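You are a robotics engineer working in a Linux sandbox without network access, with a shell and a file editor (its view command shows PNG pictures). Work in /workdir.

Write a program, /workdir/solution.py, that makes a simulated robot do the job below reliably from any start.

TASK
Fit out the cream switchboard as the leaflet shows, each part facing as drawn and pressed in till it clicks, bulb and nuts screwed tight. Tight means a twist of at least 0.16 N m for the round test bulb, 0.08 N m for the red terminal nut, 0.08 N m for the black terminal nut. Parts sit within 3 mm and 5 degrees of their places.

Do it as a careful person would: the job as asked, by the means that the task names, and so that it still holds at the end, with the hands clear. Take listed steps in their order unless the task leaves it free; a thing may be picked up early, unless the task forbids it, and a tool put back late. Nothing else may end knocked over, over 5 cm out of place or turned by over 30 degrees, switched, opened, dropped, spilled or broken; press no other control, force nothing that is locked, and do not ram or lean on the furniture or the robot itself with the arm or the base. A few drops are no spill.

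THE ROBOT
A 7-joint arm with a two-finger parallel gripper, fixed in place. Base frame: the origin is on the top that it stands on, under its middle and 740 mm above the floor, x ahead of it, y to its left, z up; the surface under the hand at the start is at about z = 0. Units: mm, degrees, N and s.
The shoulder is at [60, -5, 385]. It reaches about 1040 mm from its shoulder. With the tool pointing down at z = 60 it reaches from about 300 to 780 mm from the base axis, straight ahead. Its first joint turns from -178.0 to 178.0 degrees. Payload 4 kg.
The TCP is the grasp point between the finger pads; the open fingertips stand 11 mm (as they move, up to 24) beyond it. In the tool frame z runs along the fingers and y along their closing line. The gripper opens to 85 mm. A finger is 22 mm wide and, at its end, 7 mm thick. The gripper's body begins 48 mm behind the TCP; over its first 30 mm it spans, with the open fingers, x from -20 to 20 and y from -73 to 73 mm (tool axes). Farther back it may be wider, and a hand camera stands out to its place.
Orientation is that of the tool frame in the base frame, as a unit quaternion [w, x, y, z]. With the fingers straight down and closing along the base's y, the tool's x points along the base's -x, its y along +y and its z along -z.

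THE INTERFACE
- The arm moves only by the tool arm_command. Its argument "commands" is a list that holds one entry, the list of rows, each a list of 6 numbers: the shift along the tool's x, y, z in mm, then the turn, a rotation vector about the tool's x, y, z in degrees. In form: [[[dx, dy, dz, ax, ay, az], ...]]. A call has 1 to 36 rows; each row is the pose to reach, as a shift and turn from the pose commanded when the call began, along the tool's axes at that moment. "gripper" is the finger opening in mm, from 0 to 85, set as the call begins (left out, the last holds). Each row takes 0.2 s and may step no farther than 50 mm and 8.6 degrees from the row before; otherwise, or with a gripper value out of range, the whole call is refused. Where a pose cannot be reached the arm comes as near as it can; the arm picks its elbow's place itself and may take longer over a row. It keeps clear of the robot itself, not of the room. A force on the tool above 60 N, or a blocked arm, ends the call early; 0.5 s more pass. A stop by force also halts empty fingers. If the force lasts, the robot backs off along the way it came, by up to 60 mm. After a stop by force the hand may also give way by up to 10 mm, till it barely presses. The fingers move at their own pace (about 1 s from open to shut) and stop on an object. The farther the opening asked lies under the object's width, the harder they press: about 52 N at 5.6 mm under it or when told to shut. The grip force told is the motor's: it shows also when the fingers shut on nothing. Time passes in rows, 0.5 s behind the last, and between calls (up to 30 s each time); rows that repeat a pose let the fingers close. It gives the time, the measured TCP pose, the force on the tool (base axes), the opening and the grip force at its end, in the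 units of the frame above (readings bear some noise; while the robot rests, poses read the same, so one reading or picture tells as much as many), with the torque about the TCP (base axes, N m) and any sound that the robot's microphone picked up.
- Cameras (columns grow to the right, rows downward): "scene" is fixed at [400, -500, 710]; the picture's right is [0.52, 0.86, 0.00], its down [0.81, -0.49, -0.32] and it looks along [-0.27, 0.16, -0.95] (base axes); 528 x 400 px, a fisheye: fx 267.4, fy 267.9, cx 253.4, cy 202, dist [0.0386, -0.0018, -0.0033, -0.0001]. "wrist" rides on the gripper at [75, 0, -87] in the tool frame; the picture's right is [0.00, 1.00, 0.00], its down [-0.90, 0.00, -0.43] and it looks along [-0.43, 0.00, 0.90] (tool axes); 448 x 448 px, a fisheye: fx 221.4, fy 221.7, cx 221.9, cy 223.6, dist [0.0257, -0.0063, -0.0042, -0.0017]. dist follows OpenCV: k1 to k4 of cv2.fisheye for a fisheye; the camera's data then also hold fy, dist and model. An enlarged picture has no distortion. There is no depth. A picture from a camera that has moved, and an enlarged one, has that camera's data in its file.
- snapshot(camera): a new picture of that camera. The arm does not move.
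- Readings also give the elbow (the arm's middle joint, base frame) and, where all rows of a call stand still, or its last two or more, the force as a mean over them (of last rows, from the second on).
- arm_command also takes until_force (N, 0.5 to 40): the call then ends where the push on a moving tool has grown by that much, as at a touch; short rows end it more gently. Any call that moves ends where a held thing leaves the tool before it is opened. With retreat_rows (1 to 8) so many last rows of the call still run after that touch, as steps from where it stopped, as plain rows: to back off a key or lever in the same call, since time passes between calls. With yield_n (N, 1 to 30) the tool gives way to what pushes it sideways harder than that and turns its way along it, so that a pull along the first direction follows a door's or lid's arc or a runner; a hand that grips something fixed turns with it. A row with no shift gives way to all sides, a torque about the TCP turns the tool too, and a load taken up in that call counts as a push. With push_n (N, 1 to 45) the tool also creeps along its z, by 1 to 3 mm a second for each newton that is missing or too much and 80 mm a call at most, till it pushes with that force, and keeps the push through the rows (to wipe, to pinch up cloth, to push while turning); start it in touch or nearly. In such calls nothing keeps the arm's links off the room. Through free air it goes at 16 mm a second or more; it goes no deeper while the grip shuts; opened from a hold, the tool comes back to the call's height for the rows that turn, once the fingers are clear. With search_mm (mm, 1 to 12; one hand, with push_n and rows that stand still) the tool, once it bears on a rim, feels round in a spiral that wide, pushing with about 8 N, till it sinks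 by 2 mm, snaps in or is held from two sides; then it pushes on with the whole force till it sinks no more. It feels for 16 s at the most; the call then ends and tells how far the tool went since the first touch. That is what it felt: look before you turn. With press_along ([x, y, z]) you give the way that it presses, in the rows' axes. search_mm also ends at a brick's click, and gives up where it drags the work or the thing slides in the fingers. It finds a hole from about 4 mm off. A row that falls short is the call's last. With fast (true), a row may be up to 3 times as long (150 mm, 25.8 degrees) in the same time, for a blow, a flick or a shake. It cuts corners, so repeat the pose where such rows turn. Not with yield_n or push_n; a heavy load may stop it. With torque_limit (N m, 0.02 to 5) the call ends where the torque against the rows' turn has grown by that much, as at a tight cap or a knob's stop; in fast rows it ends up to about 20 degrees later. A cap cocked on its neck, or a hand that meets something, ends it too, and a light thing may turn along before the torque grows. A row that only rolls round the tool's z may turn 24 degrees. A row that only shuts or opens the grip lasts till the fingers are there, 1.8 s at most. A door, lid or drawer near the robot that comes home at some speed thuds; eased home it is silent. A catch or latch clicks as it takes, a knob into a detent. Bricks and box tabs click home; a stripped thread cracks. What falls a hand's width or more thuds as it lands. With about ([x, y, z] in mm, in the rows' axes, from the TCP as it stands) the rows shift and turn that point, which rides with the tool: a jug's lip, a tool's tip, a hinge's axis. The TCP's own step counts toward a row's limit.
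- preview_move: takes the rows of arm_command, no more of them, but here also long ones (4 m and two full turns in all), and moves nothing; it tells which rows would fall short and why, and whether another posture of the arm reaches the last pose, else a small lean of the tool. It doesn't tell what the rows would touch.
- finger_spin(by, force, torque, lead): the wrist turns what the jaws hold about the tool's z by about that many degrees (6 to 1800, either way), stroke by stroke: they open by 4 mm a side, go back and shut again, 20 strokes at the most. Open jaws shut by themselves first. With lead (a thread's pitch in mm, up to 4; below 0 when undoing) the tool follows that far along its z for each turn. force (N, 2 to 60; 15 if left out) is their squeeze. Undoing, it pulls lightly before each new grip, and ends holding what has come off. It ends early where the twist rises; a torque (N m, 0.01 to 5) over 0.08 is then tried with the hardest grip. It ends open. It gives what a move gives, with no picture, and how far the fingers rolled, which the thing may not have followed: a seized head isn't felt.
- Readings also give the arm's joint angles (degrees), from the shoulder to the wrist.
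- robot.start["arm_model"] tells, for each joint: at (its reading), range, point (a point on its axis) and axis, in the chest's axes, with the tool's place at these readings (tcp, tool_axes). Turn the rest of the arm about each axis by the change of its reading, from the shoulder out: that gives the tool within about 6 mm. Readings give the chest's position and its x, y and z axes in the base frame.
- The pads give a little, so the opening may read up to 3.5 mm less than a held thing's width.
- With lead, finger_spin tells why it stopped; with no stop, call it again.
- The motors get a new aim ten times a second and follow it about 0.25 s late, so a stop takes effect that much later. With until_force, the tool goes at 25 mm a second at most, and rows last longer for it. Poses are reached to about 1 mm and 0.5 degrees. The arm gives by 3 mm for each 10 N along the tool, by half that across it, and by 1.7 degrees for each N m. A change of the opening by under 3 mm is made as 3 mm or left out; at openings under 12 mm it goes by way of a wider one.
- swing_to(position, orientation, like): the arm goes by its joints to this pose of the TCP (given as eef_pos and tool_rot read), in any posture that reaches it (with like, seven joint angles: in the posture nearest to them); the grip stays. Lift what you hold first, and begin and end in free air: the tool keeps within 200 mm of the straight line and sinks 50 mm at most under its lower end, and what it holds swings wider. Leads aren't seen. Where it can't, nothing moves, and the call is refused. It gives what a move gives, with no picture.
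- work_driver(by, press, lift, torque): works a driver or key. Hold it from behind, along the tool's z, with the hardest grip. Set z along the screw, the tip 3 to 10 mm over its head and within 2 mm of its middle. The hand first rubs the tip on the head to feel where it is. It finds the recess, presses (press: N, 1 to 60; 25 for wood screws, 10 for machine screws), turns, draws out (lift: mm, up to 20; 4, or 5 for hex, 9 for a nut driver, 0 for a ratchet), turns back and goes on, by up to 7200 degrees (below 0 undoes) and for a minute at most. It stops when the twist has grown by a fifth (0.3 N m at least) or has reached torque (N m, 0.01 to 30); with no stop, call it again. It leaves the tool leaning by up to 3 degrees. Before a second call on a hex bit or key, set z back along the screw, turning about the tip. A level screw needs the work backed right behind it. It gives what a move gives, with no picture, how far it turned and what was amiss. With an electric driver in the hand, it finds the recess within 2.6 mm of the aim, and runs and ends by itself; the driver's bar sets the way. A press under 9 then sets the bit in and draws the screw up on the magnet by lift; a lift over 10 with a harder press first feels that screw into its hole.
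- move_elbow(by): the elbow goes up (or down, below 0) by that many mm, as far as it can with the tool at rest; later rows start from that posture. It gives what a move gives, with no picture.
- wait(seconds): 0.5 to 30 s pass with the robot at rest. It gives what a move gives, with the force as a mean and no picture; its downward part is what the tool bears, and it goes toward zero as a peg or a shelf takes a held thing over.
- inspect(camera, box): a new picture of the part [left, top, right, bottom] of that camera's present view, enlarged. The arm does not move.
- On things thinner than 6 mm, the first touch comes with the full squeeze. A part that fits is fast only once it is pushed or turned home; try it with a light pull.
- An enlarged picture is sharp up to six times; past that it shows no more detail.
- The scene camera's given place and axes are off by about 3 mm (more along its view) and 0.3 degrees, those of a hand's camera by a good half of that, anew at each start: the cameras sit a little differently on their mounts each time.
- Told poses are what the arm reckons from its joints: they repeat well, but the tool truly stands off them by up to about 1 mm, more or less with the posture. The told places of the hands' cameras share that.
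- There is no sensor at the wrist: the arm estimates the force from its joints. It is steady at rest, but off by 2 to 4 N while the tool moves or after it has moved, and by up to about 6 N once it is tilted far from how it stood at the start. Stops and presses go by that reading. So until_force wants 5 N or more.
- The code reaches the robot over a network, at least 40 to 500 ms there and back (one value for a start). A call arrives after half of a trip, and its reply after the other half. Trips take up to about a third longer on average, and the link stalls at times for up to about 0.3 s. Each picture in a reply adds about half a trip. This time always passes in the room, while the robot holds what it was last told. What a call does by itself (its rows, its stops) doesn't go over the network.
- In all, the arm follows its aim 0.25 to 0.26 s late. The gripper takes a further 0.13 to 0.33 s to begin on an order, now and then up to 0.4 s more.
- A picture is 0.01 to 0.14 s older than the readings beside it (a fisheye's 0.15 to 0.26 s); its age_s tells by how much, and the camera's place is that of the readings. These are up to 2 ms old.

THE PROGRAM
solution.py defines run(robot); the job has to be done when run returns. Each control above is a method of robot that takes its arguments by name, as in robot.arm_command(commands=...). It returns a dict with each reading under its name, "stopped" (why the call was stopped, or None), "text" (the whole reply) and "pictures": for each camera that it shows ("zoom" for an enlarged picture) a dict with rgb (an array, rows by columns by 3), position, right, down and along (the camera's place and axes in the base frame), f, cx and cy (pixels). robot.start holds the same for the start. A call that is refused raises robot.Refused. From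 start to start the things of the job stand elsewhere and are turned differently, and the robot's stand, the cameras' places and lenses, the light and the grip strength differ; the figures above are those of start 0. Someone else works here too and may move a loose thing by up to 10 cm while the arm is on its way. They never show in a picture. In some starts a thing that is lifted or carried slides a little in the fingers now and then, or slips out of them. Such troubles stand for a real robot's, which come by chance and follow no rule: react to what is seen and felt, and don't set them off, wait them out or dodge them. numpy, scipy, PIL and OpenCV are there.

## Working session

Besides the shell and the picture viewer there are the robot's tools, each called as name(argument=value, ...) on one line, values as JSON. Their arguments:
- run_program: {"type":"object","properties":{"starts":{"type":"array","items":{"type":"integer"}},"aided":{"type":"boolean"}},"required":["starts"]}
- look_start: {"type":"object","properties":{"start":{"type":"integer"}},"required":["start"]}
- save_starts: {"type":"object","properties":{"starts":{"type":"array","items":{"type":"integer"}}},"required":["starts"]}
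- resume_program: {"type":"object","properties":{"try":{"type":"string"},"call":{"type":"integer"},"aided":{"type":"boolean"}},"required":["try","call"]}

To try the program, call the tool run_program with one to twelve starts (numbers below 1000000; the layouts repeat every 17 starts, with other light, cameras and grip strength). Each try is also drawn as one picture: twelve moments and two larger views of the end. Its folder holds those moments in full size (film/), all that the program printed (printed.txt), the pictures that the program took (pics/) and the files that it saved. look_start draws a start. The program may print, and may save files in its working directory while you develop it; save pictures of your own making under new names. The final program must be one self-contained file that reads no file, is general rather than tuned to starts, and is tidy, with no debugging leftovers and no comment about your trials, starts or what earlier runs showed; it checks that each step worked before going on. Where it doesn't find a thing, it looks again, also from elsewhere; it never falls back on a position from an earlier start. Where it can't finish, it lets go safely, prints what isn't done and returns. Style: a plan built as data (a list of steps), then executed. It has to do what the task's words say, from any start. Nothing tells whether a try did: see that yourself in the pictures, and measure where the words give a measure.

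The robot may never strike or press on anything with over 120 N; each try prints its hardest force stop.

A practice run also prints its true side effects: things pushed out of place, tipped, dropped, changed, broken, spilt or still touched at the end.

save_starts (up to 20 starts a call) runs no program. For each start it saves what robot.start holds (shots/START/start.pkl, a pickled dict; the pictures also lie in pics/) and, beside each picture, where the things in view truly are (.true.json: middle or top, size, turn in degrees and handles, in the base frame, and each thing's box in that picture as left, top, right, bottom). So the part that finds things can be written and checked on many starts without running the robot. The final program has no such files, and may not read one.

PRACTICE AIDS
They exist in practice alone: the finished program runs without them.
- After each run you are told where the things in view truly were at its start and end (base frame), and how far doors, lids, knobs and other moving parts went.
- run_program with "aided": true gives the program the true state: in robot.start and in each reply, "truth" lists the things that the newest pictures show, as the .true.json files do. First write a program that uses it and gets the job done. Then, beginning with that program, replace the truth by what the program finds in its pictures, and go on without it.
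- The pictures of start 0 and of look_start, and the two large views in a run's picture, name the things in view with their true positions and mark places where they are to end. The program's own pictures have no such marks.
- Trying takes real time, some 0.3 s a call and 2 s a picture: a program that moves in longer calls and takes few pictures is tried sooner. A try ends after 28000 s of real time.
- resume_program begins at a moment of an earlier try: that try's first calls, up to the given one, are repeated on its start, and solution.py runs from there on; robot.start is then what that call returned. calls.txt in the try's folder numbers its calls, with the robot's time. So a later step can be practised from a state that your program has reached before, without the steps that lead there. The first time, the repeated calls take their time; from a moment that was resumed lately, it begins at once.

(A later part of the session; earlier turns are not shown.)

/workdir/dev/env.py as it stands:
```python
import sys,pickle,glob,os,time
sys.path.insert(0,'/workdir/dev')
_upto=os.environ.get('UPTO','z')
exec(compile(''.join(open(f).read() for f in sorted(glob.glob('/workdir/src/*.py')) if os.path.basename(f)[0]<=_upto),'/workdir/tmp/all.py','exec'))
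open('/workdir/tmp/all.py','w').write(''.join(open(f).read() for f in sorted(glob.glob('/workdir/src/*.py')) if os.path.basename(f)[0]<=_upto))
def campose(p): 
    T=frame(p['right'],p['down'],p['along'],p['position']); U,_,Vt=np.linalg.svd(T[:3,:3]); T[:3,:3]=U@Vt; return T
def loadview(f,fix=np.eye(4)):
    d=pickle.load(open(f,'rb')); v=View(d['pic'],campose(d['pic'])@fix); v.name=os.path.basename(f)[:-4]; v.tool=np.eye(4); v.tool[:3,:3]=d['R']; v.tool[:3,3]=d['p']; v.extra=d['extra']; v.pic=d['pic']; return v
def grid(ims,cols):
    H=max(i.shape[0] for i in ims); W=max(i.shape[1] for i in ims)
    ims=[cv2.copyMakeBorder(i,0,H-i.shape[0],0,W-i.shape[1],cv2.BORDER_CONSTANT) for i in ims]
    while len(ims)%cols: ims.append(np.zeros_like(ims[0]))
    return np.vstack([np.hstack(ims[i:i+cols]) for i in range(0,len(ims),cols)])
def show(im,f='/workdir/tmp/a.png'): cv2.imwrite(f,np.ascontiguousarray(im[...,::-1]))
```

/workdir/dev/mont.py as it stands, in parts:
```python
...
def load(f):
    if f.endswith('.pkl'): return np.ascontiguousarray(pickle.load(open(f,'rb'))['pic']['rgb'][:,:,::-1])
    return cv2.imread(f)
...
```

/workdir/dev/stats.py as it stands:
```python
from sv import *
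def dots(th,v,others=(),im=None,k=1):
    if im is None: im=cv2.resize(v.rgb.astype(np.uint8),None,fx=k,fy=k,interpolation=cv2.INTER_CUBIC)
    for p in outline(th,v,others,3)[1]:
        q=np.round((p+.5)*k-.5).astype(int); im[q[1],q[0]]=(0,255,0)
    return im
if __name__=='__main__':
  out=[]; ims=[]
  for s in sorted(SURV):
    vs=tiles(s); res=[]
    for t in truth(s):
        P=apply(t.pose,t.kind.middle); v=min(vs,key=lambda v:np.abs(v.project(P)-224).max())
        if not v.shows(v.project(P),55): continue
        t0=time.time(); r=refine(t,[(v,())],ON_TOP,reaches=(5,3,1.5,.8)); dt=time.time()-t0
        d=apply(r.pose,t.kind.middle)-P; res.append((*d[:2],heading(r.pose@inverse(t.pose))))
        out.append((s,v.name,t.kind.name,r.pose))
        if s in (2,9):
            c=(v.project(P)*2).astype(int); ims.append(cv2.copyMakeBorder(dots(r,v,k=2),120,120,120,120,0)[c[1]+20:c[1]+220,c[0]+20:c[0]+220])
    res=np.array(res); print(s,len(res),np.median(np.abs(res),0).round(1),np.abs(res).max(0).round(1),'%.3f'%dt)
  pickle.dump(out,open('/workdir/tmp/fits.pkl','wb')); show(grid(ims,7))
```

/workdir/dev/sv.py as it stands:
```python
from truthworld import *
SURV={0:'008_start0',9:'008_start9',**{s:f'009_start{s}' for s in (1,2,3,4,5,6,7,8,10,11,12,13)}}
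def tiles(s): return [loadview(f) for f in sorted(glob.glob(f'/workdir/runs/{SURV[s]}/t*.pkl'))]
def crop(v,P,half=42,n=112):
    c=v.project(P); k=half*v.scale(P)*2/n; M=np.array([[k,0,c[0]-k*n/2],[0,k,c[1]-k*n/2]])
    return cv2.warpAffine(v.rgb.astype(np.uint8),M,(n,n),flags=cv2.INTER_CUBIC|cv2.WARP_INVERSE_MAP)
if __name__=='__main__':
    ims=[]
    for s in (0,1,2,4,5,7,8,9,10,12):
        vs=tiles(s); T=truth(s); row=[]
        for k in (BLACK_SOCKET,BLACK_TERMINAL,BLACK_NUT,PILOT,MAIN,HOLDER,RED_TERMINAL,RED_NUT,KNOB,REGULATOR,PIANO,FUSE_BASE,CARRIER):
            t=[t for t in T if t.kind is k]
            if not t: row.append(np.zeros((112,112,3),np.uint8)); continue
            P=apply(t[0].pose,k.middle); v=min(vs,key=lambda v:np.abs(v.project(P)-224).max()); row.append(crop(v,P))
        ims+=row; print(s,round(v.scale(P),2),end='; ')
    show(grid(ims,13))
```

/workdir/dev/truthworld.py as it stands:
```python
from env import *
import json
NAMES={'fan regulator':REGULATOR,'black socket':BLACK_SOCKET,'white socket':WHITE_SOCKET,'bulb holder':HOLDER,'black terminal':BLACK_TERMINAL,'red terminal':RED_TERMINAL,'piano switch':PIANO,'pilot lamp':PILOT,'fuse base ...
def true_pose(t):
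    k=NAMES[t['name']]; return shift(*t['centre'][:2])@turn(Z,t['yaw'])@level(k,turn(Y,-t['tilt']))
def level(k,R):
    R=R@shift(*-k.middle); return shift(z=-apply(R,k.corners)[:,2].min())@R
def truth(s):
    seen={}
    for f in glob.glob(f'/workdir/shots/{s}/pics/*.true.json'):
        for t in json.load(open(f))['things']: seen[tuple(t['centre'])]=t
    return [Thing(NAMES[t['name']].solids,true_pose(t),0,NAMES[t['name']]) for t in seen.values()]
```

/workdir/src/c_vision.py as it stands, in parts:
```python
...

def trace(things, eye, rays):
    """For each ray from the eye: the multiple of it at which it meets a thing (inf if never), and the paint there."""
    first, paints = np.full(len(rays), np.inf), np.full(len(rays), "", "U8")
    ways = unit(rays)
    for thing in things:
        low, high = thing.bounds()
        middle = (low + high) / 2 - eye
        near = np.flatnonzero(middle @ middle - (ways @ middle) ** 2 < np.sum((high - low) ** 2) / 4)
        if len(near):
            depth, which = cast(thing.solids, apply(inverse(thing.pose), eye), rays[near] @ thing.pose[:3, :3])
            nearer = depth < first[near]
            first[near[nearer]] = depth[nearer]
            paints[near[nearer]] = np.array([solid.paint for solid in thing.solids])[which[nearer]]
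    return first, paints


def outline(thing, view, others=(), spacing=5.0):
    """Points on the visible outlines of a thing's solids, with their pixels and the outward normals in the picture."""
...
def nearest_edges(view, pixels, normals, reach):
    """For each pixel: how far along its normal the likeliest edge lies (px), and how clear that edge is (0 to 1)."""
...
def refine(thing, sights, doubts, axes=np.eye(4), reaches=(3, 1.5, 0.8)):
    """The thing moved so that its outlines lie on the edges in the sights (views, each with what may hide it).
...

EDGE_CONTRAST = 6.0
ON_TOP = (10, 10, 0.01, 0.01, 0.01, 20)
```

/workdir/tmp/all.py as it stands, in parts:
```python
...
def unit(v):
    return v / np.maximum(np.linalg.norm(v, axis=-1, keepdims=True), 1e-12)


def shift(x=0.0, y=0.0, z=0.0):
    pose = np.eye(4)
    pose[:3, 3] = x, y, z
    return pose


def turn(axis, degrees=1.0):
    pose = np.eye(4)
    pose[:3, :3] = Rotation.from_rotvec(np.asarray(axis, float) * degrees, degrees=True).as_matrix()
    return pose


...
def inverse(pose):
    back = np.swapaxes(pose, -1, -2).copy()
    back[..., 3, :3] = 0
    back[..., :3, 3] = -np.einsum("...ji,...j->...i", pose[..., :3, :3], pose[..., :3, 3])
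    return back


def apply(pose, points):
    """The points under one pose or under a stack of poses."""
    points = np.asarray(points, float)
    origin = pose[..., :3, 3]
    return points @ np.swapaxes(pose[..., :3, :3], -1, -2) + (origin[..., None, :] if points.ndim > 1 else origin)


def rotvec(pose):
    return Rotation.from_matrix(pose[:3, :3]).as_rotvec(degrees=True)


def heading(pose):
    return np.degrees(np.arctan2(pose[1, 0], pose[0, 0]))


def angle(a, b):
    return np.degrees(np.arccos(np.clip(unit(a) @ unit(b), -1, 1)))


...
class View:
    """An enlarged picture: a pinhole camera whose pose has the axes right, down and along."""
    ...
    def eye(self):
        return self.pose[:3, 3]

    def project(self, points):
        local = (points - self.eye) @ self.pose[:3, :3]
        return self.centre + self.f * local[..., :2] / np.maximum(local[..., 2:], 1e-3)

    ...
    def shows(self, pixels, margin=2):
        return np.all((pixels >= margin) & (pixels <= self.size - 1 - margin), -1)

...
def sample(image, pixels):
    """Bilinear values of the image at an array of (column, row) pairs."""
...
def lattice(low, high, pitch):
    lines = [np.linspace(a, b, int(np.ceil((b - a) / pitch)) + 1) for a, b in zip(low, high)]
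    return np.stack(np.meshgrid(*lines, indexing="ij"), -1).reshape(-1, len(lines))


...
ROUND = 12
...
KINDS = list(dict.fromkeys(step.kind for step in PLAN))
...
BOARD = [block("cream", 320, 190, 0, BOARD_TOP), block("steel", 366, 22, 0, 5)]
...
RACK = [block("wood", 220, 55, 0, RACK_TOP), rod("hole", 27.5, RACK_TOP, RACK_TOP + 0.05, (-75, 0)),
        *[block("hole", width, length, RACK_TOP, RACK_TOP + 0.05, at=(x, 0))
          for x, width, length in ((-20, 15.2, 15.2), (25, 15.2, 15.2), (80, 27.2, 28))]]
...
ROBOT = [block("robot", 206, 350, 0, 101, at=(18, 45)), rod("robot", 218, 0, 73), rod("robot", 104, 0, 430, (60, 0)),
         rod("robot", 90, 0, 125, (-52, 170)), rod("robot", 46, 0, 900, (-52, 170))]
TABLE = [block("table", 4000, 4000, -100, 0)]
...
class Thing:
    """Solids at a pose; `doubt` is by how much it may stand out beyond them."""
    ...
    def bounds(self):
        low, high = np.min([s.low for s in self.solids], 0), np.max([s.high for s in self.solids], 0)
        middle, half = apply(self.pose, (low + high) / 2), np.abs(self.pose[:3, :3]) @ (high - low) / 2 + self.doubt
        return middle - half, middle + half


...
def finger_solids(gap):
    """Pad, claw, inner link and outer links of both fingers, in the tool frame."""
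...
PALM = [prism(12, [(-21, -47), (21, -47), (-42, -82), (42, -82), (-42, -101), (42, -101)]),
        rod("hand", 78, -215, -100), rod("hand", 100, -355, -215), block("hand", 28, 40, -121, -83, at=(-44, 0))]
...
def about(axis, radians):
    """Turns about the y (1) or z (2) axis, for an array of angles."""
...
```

View /workdir/tmp/a.png

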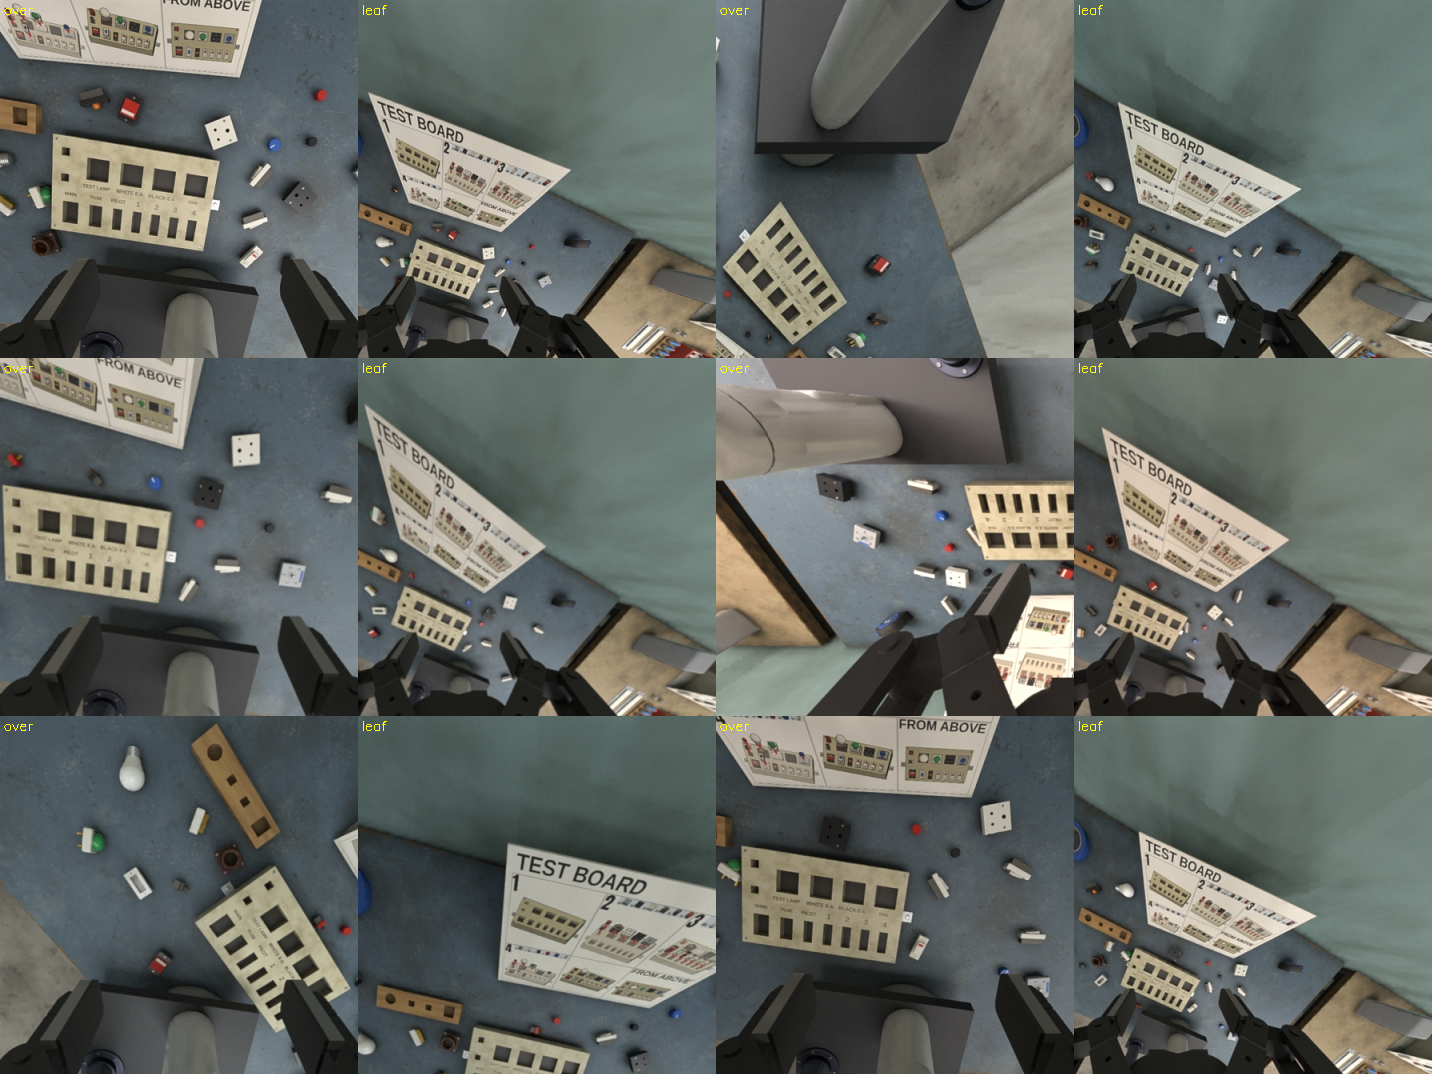

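```bash
cd /workdir && python3 - <<'E'
s=open('src/c_vision.py').read()
s=s.split('\n\nEDGE_CONTRAST = 6.0')[0]
s=s.replace('''def trace(things''','''# Paints against the table's: log brightness and its spread, log(red / green), log(blue / yellow), spread of these.
PAINTS = {
    "table": (-0.12, 0.3, 0.0, 0.0, 0.025), "cream": (0.55, 0.3, 0.16, -0.36, 0.05), "wood": (0.1, 0.35, 0.45, -0.75, 0.08),
    "white": (0.7, 0.25, 0.12, -0.17, 0.04), "silver": (0.53, 0.2, 0.09, -0.1, 0.03), "shade": (0.3, 0.3, 0.12, -0.16, 0.04),
    "grey": (-0.1, 0.3, 0.13, -0.17, 0.035), "black": (-0.45, 0.35, 0.1, -0.1, 0.035), "hole": (-1.4, 0.6, 0.16, -0.24, 0.12),
    "steel": (0.25, 0.5, 0.09, -0.12, 0.06), "brown": (-0.45, 0.4, 0.33, -0.33, 0.06), "brass": (-0.1, 0.55, 0.36, -0.95, 0.09),
    "red": (-0.15, 0.4, 0.95, -0.58, 0.08), "orange": (-0.1, 0.4, 0.68, -1.2, 0.09), "blue": (0.03, 0.3, -0.27, 0.58, 0.07),
    "green": (-0.2, 0.4, -0.6, -0.3, 0.1),
}
CHANNEL = {paint: k for k, paint in enumerate(PAINTS)}
TINTS = np.array([[1 / 3, 1 / 3, 1 / 3], [1, -1, 0], [-0.5, -0.5, 1]])
EDGE_CONTRAST = 6.0
EDGE_WORTH = 6.0
ON_TOP = (10, 10, 0.01, 0.01, 0.01, 20)


def trace(things''',1)
s+='''

def likeness(colours, paint):
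    """The log likelihood of colours for a paint; sheen and shade move a colour mostly toward grey or away from it."""
    light, light_spread, *tint, spread = PAINTS[paint]
    strength = np.array(tint) - PAINTS["black"][2:4]
    long_spread = spread + 0.25 * np.linalg.norm(strength) * (paint != "table")
    way = unit(strength + 1e-6)
    off = colours[..., 1:] - tint
    square = (((colours[..., 0] - light) / light_spread) ** 2
              + (off @ way / long_spread) ** 2 + (off @ (-way[1], way[0]) / spread) ** 2)
    return -3.5 * np.log1p(square / 4) - 0.5 * np.log(light_spread * long_spread * spread)


class Patch:
    """A square of a level top as a view shows it: for each cell the odds of each paint against the top's own."""

    def __init__(self, view, others, centre, half, cell):
        self.view, self.others, self.centre, self.cell = view, others, np.asarray(centre, float), cell
        steps = cell * np.arange(-round(half / cell), round(half / cell) + 1)
        self.points = self.centre + np.stack([*np.meshgrid(steps, steps, indexing="ij"), np.zeros((len(steps),) * 2)], -1)
        pixels = view.project(self.points)
        depth, paints = trace(others, view.eye, self.points.reshape(-1, 3) - view.eye)
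        self.floor = "cream" if "cream" in paints[np.abs(depth - 1) < 1e-3] and self.centre[2] > 40 else "table"
        self.open = view.shows(pixels) & (depth > 0.999).reshape(pixels.shape[:2])
        self.rgb = sample(cv2.GaussianBlur(view.rgb, (0, 0), max(0.4 * cell * view.scale(self.centre), 1.0)), pixels)
        colours = np.log(self.rgb + 6) @ TINTS.T
        colours -= self.table_colour(colours)
        likes = np.array([likeness(colours, paint) for paint in PAINTS])
        self.odds = np.tanh((likes - likes[CHANNEL[self.floor]]) / 4) * self.open
        self.odds -= 0.5 * np.tanh((likes.max(0) - likes) / 6) * np.maximum(self.odds, 0)

    def table_colour(self, colours):
        """The colour that the table has, or would have, in each cell's light."""
        offset = np.array(PAINTS[self.floor])[[0, 2, 3]] * (self.floor != "table")
        bluish = colours[..., 2] - colours[..., 1] > 0.08
        plain = self.open & (bluish if self.floor == "table" else ~bluish)
        if plain.sum() < 20:
            return np.array([4.5, -0.11, 0.1])
        usual = np.median(colours[plain], 0)
        alike = self.open * np.exp(-0.5 * np.sum(((colours - usual) / (0.5, 0.045, 0.06)) ** 2, -1))
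        sums = cv2.GaussianBlur(np.dstack([alike[..., None] * (colours - usual), alike]), (0, 0), 20 / self.cell)
        return usual + sums[..., :3] / (sums[..., 3:] + 0.03) * (0.5, 1, 1) - offset

    def edges(self):
        """For four directions: how clear an edge with that normal lies in or next to each cell, less the usual."""
        slopes = np.stack([cv2.Sobel(self.rgb, cv2.CV_32F, 1 - k, k) / 4 for k in (1, 0)], -1)
        maps = []
        for turned in np.radians([0, 45, 90, 135]):
            across, along = (np.sum((slopes @ (np.cos(a), np.sin(a))) ** 2, -1) for a in (turned, turned + np.pi / 2))
            clear = across / (across + 2 * along + (1.5 * EDGE_CONTRAST) ** 2)
            maps.append((0.5 * clear + 0.5 * cv2.dilate(clear, np.ones((3, 3))) - 0.4) * self.open)
        return np.array(maps)

    def cells(self, points):
        """The cell coordinates, from the middle cell, in which points above the top appear."""
        rise = (points[..., 2:] - self.centre[2]) / (self.view.eye[2] - points[..., 2:])
        return (points + (points - self.view.eye) * rise - self.centre)[..., :2] / self.cell


def stencil(thing, cell):
    """A thing at the origin, seen from above: points with their paints' channels, and outline points with their normals."""
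    above = View({"f": 4000.0, "cx": 500.0, "cy": 500.0, "rgb": np.zeros((1001, 1001, 3))}, shift(z=4000) @ turn(X, 180))
    low, high = thing.bounds()
    rays = np.insert(lattice(low[:2] - cell / 2, high[:2] + cell / 2, cell), 2, 0, axis=1) - above.eye
    depth, paints = trace([thing], above.eye, rays)
    rim, _, normals = outline(thing, above, spacing=cell)
    hit = np.isfinite(depth)
    return (above.eye + depth[hit, None] * rays[hit], np.array([CHANNEL[paint] for paint in paints[hit]]),
            rim, np.degrees(np.arctan2(-normals[:, 1], normals[:, 0])))


@functools.lru_cache(None)
def stencils(kind, cell):
    return [stencil(Thing(kind.solids, rest), cell) for rest in kind.rests]


def search(patch, kinds, reach, count):
    """The likeliest things of these kinds within `reach` of the patch's middle, as they rest on its top."""
    span, middle = round(reach / patch.cell), len(patch.points) // 2
    maps = np.concatenate([patch.odds * patch.cell, patch.edges() * EDGE_WORTH]).astype(np.float32)
    windows = np.lib.stride_tricks.sliding_window_view(maps, (2 * span + 1,) * 2, axis=(1, 2))
    found = []
    for kind in kinds:
        for rest, (points, channels, rim, normals) in zip(kind.rests, stencils(kind, patch.cell)):
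            period = 360 / (kind.folds if abs(rest[2, 2]) > 0.999 else 1)
            yaws = np.linspace(0, period, int(period / min(np.degrees(2.5 * patch.cell / kind.radius), 15)), endpoint=False)
            scores = []
            for yaw, spin in zip(yaws, about(2, np.radians(yaws))):
                cells = patch.cells(np.concatenate([points, rim]) @ spin.T + patch.centre).round().astype(int) + middle - span
                layers = np.concatenate([channels, len(PAINTS) + np.round((normals + yaw) / 45).astype(int) % 4])
                scores.append(windows[layers, *np.clip(cells, 0, windows.shape[1] - 1).T].sum(0))
            best = np.max(scores, (1, 2))
            for k in np.flatnonzero((best >= np.roll(best, 1)) & (best >= np.roll(best, -1))):
                place = patch.centre + patch.cell * np.append(np.subtract(np.divmod(scores[k].argmax(), 2 * span + 1), span), 0)
                found.append((best[k], Thing(kind.solids, shift(*place) @ turn(Z, yaws[k]) @ rest, kind=kind)))
    return [thing for _, thing in sorted(found, key=lambda pair: -pair[0])[:count]]


def edge_support(thing, view, others):
    """The length of the thing's visible outlines (mm), and the share of it on which the picture has an edge."""
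    scale = view.scale(thing.pose[:3, 3])
    _, pixels, normals = outline(thing, view, others, 3.0)
    slack = max(0.6 * scale, 1.2)
    offsets, clearness = nearest_edges(view, pixels, normals, 2 * slack)
    return 3.0 * len(pixels) / scale, np.sum(clearness / (1 + (offsets / slack) ** 4)) / max(len(pixels), 1)


@dataclass
class Match:
    """How well a thing explains a patch: in all, and on average by its paints and by its edges."""
    thing: Thing
    total: float
    paint: float
    edges: float


def judge(patch, thing):
    depth, paints = trace([thing], patch.view.eye, patch.points.reshape(-1, 3) - patch.view.eye)
    hit = np.flatnonzero(np.isfinite(depth))
    odds = patch.odds.reshape(len(PAINTS), -1)[[CHANNEL[paint] for paint in paints[hit]], hit]
    length, support = edge_support(thing, patch.view, patch.others)
    total = odds.sum() * patch.cell ** 2 + EDGE_WORTH * length * (support - 0.45)
    return Match(thing, total, odds.sum() / max(len(hit), 1), support)


def best_match(patch, things, reach=3.0):
    """The thing that explains the patch best, once each is laid on the edges."""
    sights = [(patch.view, patch.others)]
    return max((judge(patch, refine(thing, sights, ON_TOP, reaches=(reach, reach / 2, 0.8))) for thing in things),
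               key=lambda match: match.total)
'''
open('src/c_vision.py','w').write(s)
E
cat > dev/rec.py <<'E'
from sv import *
from stats import dots
fits=pickle.load(open('/workdir/tmp/fits.pkl','rb')); V={}; ims=[]; rng=np.random.default_rng(0); Q={}
sel=[int(a) for a in sys.argv[1:]]
for s,vn,kn,pose in fits:
    if sel and s not in sel: continue
    if s not in V: V={s:{v.name:v for v in tiles(s)}}
    v=V[s][vn]; k=[k for k in KINDS if k.name==kn][0]; P=apply(pose,k.middle); c=P*[1,1,0]+np.r_[rng.uniform(-15,15,2),0]
    t0=time.time(); pa=Patch(v,[],c,70,2); c1=search(pa,KINDS,24,12); t1=time.time(); fine=Patch(v,[],c,60,0.8); m=best_match(fine,c1); t2=time.time()
    d=np.linalg.norm(apply(m.thing.pose,m.thing.kind.middle)-P); a=min(np.linalg.norm(rotvec(inverse(m.thing.pose)@pose@sp)) for sp in k.spins)
    if k.folds==ROUND: a=angle(m.thing.pose[:3,2],pose[:3,2])
    ok=m.thing.kind is k and d<2.5 and a<6
    Q.setdefault(kn,[]).append((m.paint,m.edges,ok))
    if not ok:
        mt=judge(fine,Thing(k.solids,pose,0,k))
        print(s,kn,'->',m.thing.kind.name,'d%.1f a%.0f'%(d,a),'got %.0f %.2f %.2f true %.0f %.2f %.2f'%(m.total,m.paint,m.edges,mt.total,mt.paint,mt.edges))
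        c=(v.project(P)*2).astype(int); ims.append(cv2.copyMakeBorder(dots(m.thing,v,k=2),120,120,120,120,0)[c[1]+20:c[1]+220,c[0]+20:c[0]+220])
print('time %.2f %.2f'%(t1-t0,t2-t1))
for kn,q in Q.items(): q=np.array(q); print('%-15s'%kn,int(q[:,2].sum()),len(q),'paint',np.percentile(q[:,0],[0,50]).round(2),'edges',np.percentile(q[:,1],[0,50]).round(2))
if ims: show(grid(ims[:35],7))
E
cd dev; export OMP_NUM_THREADS=1 OPENBLAS_NUM_THREADS=1; python3 --version; time python3 rec.py 2 9 4 12
```

```text
Python 3.13.15
2 black terminal -> black terminal d0.1 a8 got 599 0.84 0.65 true 644 0.83 0.72
2 piano switch -> piano switch d4.7 a1 got 1772 0.92 0.78 true 1470 0.80 0.63
2 fuse carrier -> fuse carrier d4.9 a1 got 1103 0.74 0.68 true 1426 0.85 0.99
2 regulator knob -> regulator knob d2.0 a180 got 658 0.95 0.56 true 735 0.96 0.64
4 piano switch -> test bulb d47.0 a87 got 1944 0.79 0.38 true 1738 0.83 0.80
4 red nut -> bulb holder d16.4 a180 got 552 0.29 0.19 true 527 0.96 0.61
9 black terminal -> black terminal d3.8 a0 got 420 0.66 0.53 true 349 0.47 0.59
9 bulb holder -> bulb holder d3.8 a5 got 2866 0.94 0.59 true 2244 0.80 0.43
9 regulator knob -> regulator knob d0.3 a8 got 640 0.94 0.58 true 665 0.95 0.61
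12 red terminal -> red terminal d3.7 a0 got 684 0.91 0.64 true 398 0.60 0.49
12 pilot lamp -> pilot lamp d4.4 a0 got 1636 0.87 0.71 true 986 0.64 0.46
12 piano switch -> piano switch d3.1 a1 got 1751 0.91 0.76 true 1356 0.71 0.69
12 red nut -> red nut d0.8 a90 got 425 0.80 0.65 true 381 0.94 0.53
12 black nut -> black nut d2.5 a0 got 237 0.29 0.79 true 149 0.20 0.65
time 0.29 0.07
red terminal    2 3 paint [0.89 0.9 ] edges [0.6  0.64]
black terminal  2 4 paint [0.66 0.73] edges [0.53 0.62]
bulb holder     2 3 paint [0.92 0.93] edges [0.59 0.7 ]
white socket    4 4 paint [0.92 0.96] edges [0.84 0.93]
black socket    4 4 paint [0.56 0.79] edges [0.64 0.78]
fan regulator   4 4 paint [0.5  0.81] edges [0.86 0.95]
main switch     4 4 paint [0.75 0.82] edges [0.73 0.82]
fuse base       4 4 paint [0.88 0.95] edges [0.92 0.95]
pilot lamp      2 3 paint [0.69 0.78] edges [0.68 0.71]
piano switch    13 16 paint [0.79 0.9 ] edges [0.38 0.76]
fuse carrier    3 4 paint [0.74 0.86] edges [0.6 0.7]
regulator knob  2 4 paint [0.94 0.94] edges [0.56 0.58]
red nut         2 4 paint [0.29 0.88] edges [0.19 0.66]
black nut       0 1 paint [0.29 0.29] edges [0.79 0.79]
real	0m27.582s
user	0m27.282s
sys	0m0.296s
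```

View /workdir/tmp/a.png

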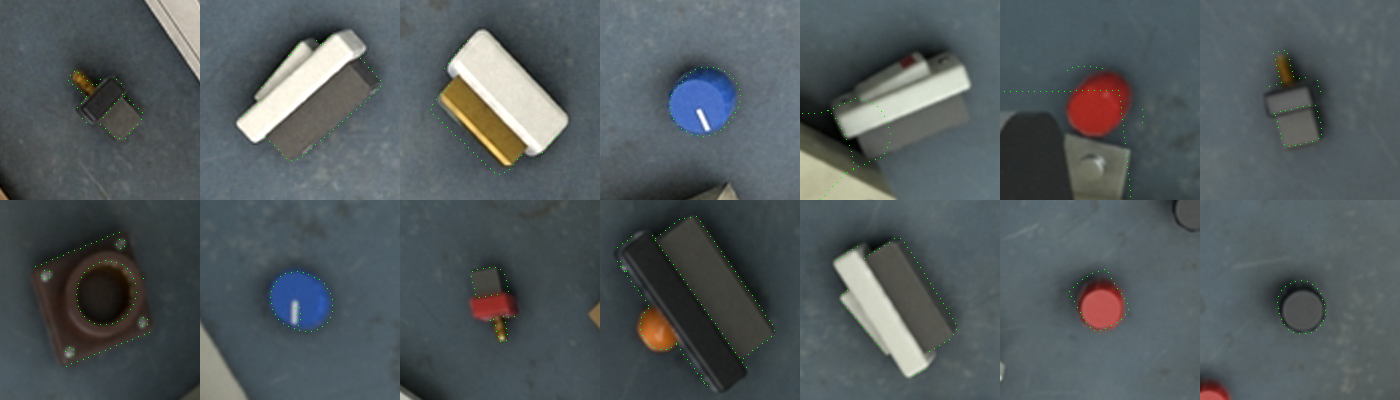

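```bash
cd /workdir && python3 - <<'E'
s=open('src/c_vision.py').read()
s=s.split('\n\ndef likeness')[0]
s+='''

def likeness(colours, paint):
    """The log likelihood of colours for a paint; sheen and shade move a colour mostly toward grey or away from it."""
    light, light_spread, *tint, spread = PAINTS[paint]
    strength = np.array(tint) - PAINTS["black"][2:4]
    long_spread = spread + 0.25 * np.linalg.norm(strength) * (paint != "table")
    way = unit(strength + 1e-6)
    lighter, off = (colours[..., 0] - light) / light_spread, colours[..., 1:] - tint
    square = (np.maximum(lighter, -lighter / 2) ** 2
              + (off @ way / long_spread) ** 2 + (off @ (-way[1], way[0]) / spread) ** 2)
    return -3.5 * np.log1p(square / 4) - 0.5 * np.log(light_spread * long_spread * spread)


class Patch:
    """A square of a plane as a view shows it: for each cell the odds of each paint against the bare top behind it."""

    def __init__(self, view, others, plane, half, cell):
        self.view, self.others, self.centre, self.cell = view, others, plane[:3, 3], cell
        steps = cell * np.arange(-round(half / cell), round(half / cell) + 1)
        self.points = apply(plane, np.stack([*np.meshgrid(steps, steps, indexing="ij"), np.zeros((len(steps),) * 2)], -1))
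        self.rays = self.points.reshape(-1, 3) - view.eye
        pixels = view.project(self.points)
        depth, behind = (layer.reshape(pixels.shape[:2]) for layer in trace(others, view.eye, self.rays))
        on_board = behind == "cream"
        self.open = view.shows(pixels) & (depth > 0.999) & (on_board | (behind == "table"))
        self.open = cv2.erode(self.open.astype(np.uint8), np.ones((int(2 / cell) * 2 + 1,) * 2)) > 0
        self.rgb = sample(cv2.GaussianBlur(view.rgb, (0, 0), max(0.4 * cell * view.scale(self.centre), 1.0)), pixels)
        colours = np.log(self.rgb + 6) @ TINTS.T
        colours -= self.table_colour(colours - on_board[..., None] * np.array(PAINTS["cream"])[[0, 2, 3]])
        likes = np.array([likeness(colours, paint) for paint in PAINTS])
        bare = np.where(on_board, likes[CHANNEL["cream"]], likes[CHANNEL["table"]])
        self.odds = np.tanh((likes - np.maximum(bare, likes.max(0) - 4.5)) / 3) * self.open

    def table_colour(self, colours):
        """The colour of the bluish table in each cell's light."""
        plain = self.open & (colours[..., 2] - colours[..., 1] > 0.07)
        if plain.sum() < 20:
            return np.array([4.5, -0.11, 0.1])
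        usual = np.median(colours[plain], 0)
        alike = self.open * np.exp(-0.5 * np.sum(((colours - usual) / (0.5, 0.045, 0.06)) ** 2, -1))
        sums = cv2.GaussianBlur(np.dstack([alike[..., None] * (colours - usual), alike]), (0, 0), 20 / self.cell)
        return usual + sums[..., :3] / (sums[..., 3:] + 0.03) * (0.5, 1, 1)

    @functools.cached_property
    def layers(self):
        """What a cell is worth to a stencil: one layer for each paint, then one for each of four edge directions."""
        slopes = np.stack([cv2.Sobel(self.rgb, cv2.CV_32F, 1 - k, k) / 4 for k in (1, 0)], -1)
        edges = []
        for turned in np.radians([0, 45, 90, 135]):
            across, along = (np.sum((slopes @ (np.cos(a), np.sin(a))) ** 2, -1) for a in (turned, turned + np.pi / 2))
            clear = across / (across + 2 * along + (1.5 * EDGE_CONTRAST) ** 2)
            edges.append((0.5 * clear + 0.5 * cv2.dilate(clear, np.ones((3, 3))) - 0.4) * self.open)
        return np.concatenate([self.odds * self.cell, np.array(edges) * EDGE_WORTH]).astype(np.float32)

    def slide(self, stencil, pose, reach):
        """On a level patch: the best score of the stencil within `reach` of the pose, and the shift that gives it."""
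        points = apply(pose, stencil.points)
        rise = (points[:, 2:] - self.centre[2]) / (self.view.eye[2] - points[:, 2:])
        span = round(reach / self.cell)
        cells = np.round((points + (points - self.view.eye) * rise - self.centre)[:, :2] / self.cell).astype(int)
        layers = np.concatenate([stencil.paints, len(PAINTS) + np.round((stencil.normals + heading(pose)) / 45).astype(int) % 4])
        windows = np.lib.stride_tricks.sliding_window_view(self.layers, (2 * span + 1,) * 2, axis=(1, 2))
        scores = windows[(layers, *np.clip(cells + len(self.points) // 2 - span, 0, windows.shape[1] - 1).T)].sum(0)
        way = np.subtract(np.divmod(scores.argmax(), 2 * span + 1), span) * self.cell / (1 + rise.mean())
        return scores.max() * self.cell, shift(*way)


class Stencil:
    """A thing as a view sees it along some rays: points with their paints, then outline points with their normals."""

    def __init__(self, thing, view, rays, spacing):
        depth, paints = trace([thing], view.eye, rays)
        hit = np.isfinite(depth)
        rim, pixels, normals = outline(thing, view, spacing=spacing * view.scale(thing.pose[:3, 3]))
        flat = view.rays(pixels + normals * 0.1)
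        flat = flat / flat[:, 2:] - (rim - view.eye) / (rim - view.eye)[:, 2:]
        self.points = np.concatenate([view.eye + depth[hit, None] * rays[hit], rim])
        self.paints = np.array([CHANNEL[paint] for paint in paints[hit]], int)
        self.normals = np.degrees(np.arctan2(flat[:, 1], flat[:, 0]))


@functools.lru_cache(None)
def stencils(kind, cell):
    """The stencils of a kind's rests as seen from straight above."""
    above = View({"f": 4000.0, "cx": 300.0, "cy": 300.0, "rgb": np.zeros((601, 601, 3))}, shift(z=4000) @ turn(X, 180))
    steps = cell * (np.ceil(kind.radius / cell) + 0.5)
    rays = np.insert(lattice((-steps, -steps), (steps, steps), cell + 1e-6), 2, 0, axis=1) - above.eye
    return [Stencil(Thing(kind.solids, rest), above, rays, cell) for rest in kind.rests]


def search(patch, kinds, reach, count):
    """The likeliest things of these kinds that rest on a level patch within `reach` of its middle."""
    found = []
    for kind in kinds:
        for rest, stencil in zip(kind.rests, stencils(kind, patch.cell)):
            period = 360 / (kind.folds if abs(rest[2, 2]) > 0.999 else 1)
            yaws = np.linspace(0, period, int(period / min(np.degrees(2.5 * patch.cell / kind.radius), 15)), endpoint=False)
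            poses = [shift(*patch.centre) @ turn(Z, yaw) for yaw in yaws]
            scores, shifts = zip(*[patch.slide(stencil, pose, reach) for pose in poses])
            peaks = np.flatnonzero((scores >= np.roll(scores, 1)) & (scores >= np.roll(scores, -1)))
            found += [(scores[k], Thing(kind.solids, shifts[k] @ poses[k] @ rest, kind=kind))
                      for k in sorted(peaks, key=lambda k: -scores[k])[:4]]
    return [thing for _, thing in sorted(found, key=lambda pair: -pair[0])[:count]]


def edge_support(thing, view, others):
    """The length of the thing's visible outlines (mm), and the share of it on which the picture has an edge."""
    scale = view.scale(thing.pose[:3, 3])
    _, pixels, normals = outline(thing, view, others, 3.0)
    slack = max(0.6 * scale, 1.2)
    offsets, clearness = nearest_edges(view, pixels, normals, 2 * slack)
    return 3.0 * len(pixels) / scale, np.sum(clearness / (1 + (offsets / slack) ** 4)) / max(len(pixels), 1)


@dataclass
class Match:
    """How well a thing explains a patch: in all, and on average by its paints and by its edges."""
    thing: Thing
    total: float
    paint: float
    edges: float


def judge(patch, thing):
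    depth, paints = trace([thing], patch.view.eye, patch.rays)
    hit = np.flatnonzero(np.isfinite(depth) & patch.open.ravel())
    odds = patch.odds.reshape(len(PAINTS), -1)[[CHANNEL[paint] for paint in paints[hit]], hit]
    length, support = edge_support(thing, patch.view, patch.others)
    total = odds.sum() * patch.cell ** 2 + EDGE_WORTH * length * (support - 0.45)
    return Match(thing, total, odds.sum() / max(len(hit), 1), support)


def best_match(patch, things):
    """The thing that explains a level patch best, once each is slid into place and laid on the edges."""
    matches = []
    for thing in things:
        way = patch.slide(Stencil(thing, patch.view, patch.rays, patch.cell), np.eye(4), 6 * patch.cell)[1]
        thing = replace(thing, pose=way @ thing.pose)
        matches.append(judge(patch, refine(thing, [(patch.view, patch.others)], ON_TOP, reaches=patch.cell * np.array([2, 1.3, 0.8]))))
    return max(matches, key=lambda match: match.total)


def recognise(view, others, spot, kinds):
    """The part that best explains what rests near the spot."""
    rough = search(Patch(view, others, shift(*spot), 76, 2.0), kinds, 26, 12)
    patch = Patch(view, others, shift(*spot), 70, 1.0)
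    first = best_match(patch, rough).thing
    patch = Patch(view, others, shift(*apply(first.pose, first.kind.middle)[:2], spot[2]), first.kind.radius + 24, 1.0)
    return best_match(patch, [first] + search(patch, [first.kind], 8, 10))
'''
open('src/c_vision.py','w').write(s)
E
cat > dev/rec.py <<'E'
from sv import *
from stats import dots
BPS={0:(270,270,149.4),1:(225,366,-18),2:(225,334,-50),4:(270,270,202),5:(270,270,150),7:(270,270,150),8:(225,298,-82),9:(225,298,-86),10:(270,266,150),12:(225,294,-82),13:(270,270,198)}
def fixed(s,v):
    a,x,y=BPS[s]; B=shift(x,y)@turn(Z,a)
    return [Thing(BOARD,B),Thing(RACK,B@shift(-315.5,115)),Thing(ROBOT,np.eye(4)),Thing(TABLE,np.eye(4)),Thing(finger_solids(85)+PALM,v.tool)]
if __name__=='__main__':
  ims=[]; rng=np.random.default_rng(0); Q={}
  for s in [int(a) for a in sys.argv[1:]] or BPS:
    vs=tiles(s)
    for t in truth(s):
        k=t.kind; kn=k.name; pose=t.pose; P=apply(pose,k.middle); v=min(vs,key=lambda v:np.abs(v.project(P)-224).max())
        if not v.shows(v.project(P),55): continue
        c=P*[1,1,0]+np.r_[rng.uniform(-15,15,2),0]
        t0=time.time(); m=recognise(v,fixed(s,v),c,KINDS); t1=time.time()
        d=np.linalg.norm(apply(m.thing.pose,m.thing.kind.middle)-P); a=min(np.linalg.norm(rotvec(inverse(m.thing.pose)@pose@sp)) for sp in k.spins)
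        if k.folds==ROUND: a=angle(m.thing.pose[:3,2],pose[:3,2])
        ok=m.thing.kind is k and d<6.5 and a<8
        Q.setdefault(kn,[]).append((m.paint,m.edges,ok))
        if not ok:
            print(s,kn,'->',m.thing.kind.name,'d%.1f a%.0f'%(d,a),'got %.0f %.2f %.2f'%(m.total,m.paint,m.edges))
            c=(v.project(P)*2).astype(int); ims.append(cv2.copyMakeBorder(dots(m.thing,v,k=2),120,120,120,120,0)[c[1]+20:c[1]+220,c[0]+20:c[0]+220])
  print('time %.2f'%(t1-t0))
  for kn,q in Q.items(): q=np.array(q); print('%-15s'%kn,int(q[:,2].sum()),len(q),'paint',np.percentile(q[:,0],[0,50]).round(2),'edges',np.percentile(q[:,1],[0,50]).round(2))
  if ims: show(grid(ims[:35],7))
E
cd dev; export OMP_NUM_THREADS=1 OPENBLAS_NUM_THREADS=1; time python3 rec.py
```

```text
1 red nut -> red nut d1.4 a90 got 388 0.71 0.64
1 black nut -> black nut d1.5 a180 got 337 0.65 0.83
2 red nut -> red nut d2.5 a90 got 332 0.66 0.61
4 red nut -> red nut d4.7 a90 got 434 0.90 0.68
7 piano switch -> piano switch d0.3 a180 got 1441 0.80 0.62
7 regulator knob -> regulator knob d2.1 a8 got 572 0.85 0.62
7 red nut -> red nut d2.0 a180 got 387 0.91 0.71
8 piano switch -> white socket d24.8 a90 got 536 0.88 0.77
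8 red nut -> red nut d2.9 a90 got 356 0.66 0.62
9 red nut -> test bulb d55.4 a78 got 1777 0.76 0.34
10 red nut -> red nut d2.7 a90 got 387 0.74 0.61
12 fuse carrier -> fuse carrier d6.8 a0 got 1116 0.64 0.96
12 red nut -> red nut d2.1 a90 got 402 0.69 0.69
13 regulator knob -> regulator knob d1.0 a9 got 598 0.86 0.65
13 red nut -> red nut d0.4 a90 got 439 0.74 0.70
time 0.71
red terminal    7 7 paint [0.74 0.77] edges [0.54 0.7 ]
black terminal  9 9 paint [0.6  0.69] edges [0.58 0.62]
bulb holder     10 10 paint [0.59 0.75] edges [0.59 0.79]
white socket    11 11 paint [0.87 0.87] edges [0.72 0.94]
black socket    11 11 paint [0.03 0.7 ] edges [0.64 0.81]
fan regulator   11 11 paint [0.18 0.84] edges [0.86 0.94]
main switch     8 8 paint [0.48 0.67] edges [0.72 0.77]
fuse base       9 9 paint [0.87 0.89] edges [0.78 0.96]
pilot lamp      10 10 paint [0.57 0.67] edges [0.71 0.82]
piano switch    42 44 paint [0.71 0.86] edges [0.57 0.76]
fuse carrier    10 11 paint [0.64 0.79] edges [0.66 0.82]
regulator knob  9 11 paint [0.84 0.86] edges [0.59 0.63]
red nut         2 11 paint [0.66 0.74] edges [0.34 0.68]
black nut       1 2 paint [0.17 0.41] edges [0.79 0.81]
real	2m47.332s
user	2m46.882s
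sys	0m0.404s
```

View /workdir/tmp/a.png

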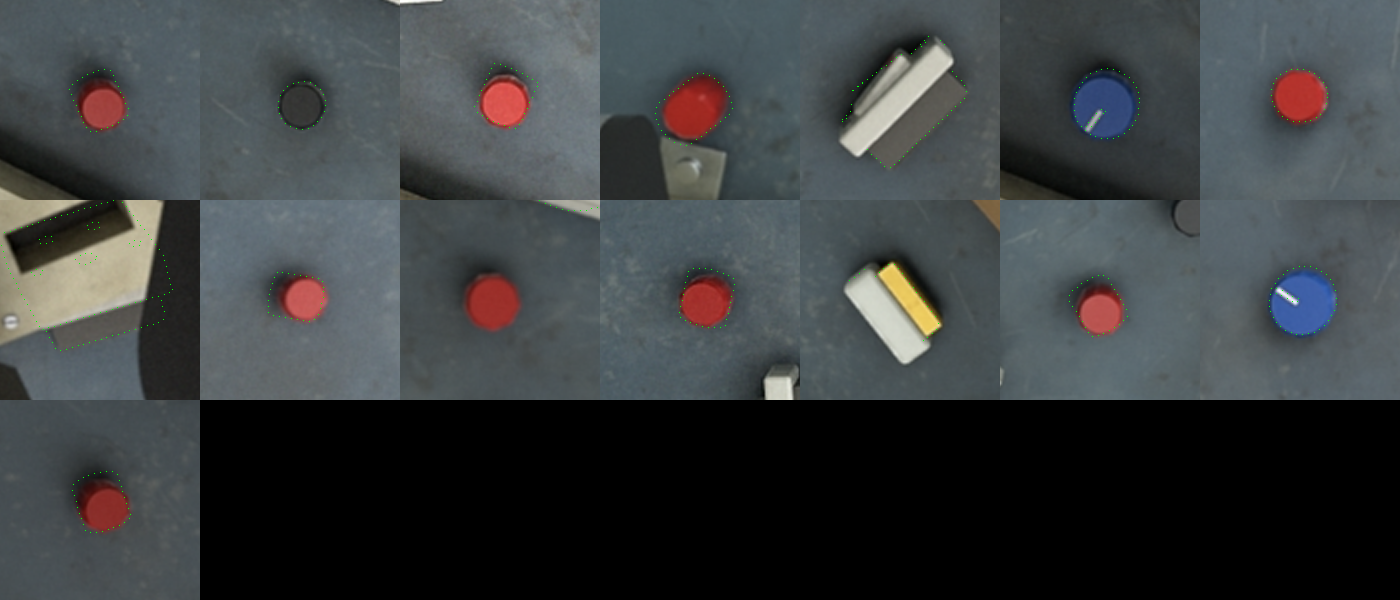

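```bash
cd /workdir && cat > dev/crop.py <<'E'
import sys,cv2,numpy as np
sys.path.insert(0,'/workdir/dev'); from mont import load
from env import grid
ims=[]
for a in sys.argv[2:]:
    f,x,y,r=a.split(':'); x,y,r=int(x),int(y),int(r); im=cv2.copyMakeBorder(load(f),r,r,r,r,0)[y:y+2*r,x:x+2*r]
    im=(255*(im/255.)**0.7).astype(np.uint8); ims.append(cv2.resize(im,(350,350),interpolation=cv2.INTER_CUBIC))
cv2.imwrite('/workdir/tmp/a.png',grid(ims,int(sys.argv[1])))
E
R=runs/007_start0; python3 dev/crop.py 4 $R/m_red_terminal_nut15_R{0_45,90_45,-90_40}.pkl:224:224:130 $R/m_bnut_R0_45.pkl:224:224:130 $R/m_regulator_knob14_R{0_45,90_45,-90_40}.pkl:224:224:130 runs/018_start0/rn_5.pkl:224:224:224 runs/017_start0/rn_4.pkl:224:200:100 runs/017_start0/rn_2.pkl:224:224:100 runs/016_start0/knob_4.pkl:210:230:110  runs/016_start0/knob_1.pkl:210:250:110 && echo ok
```

```text
ok
```

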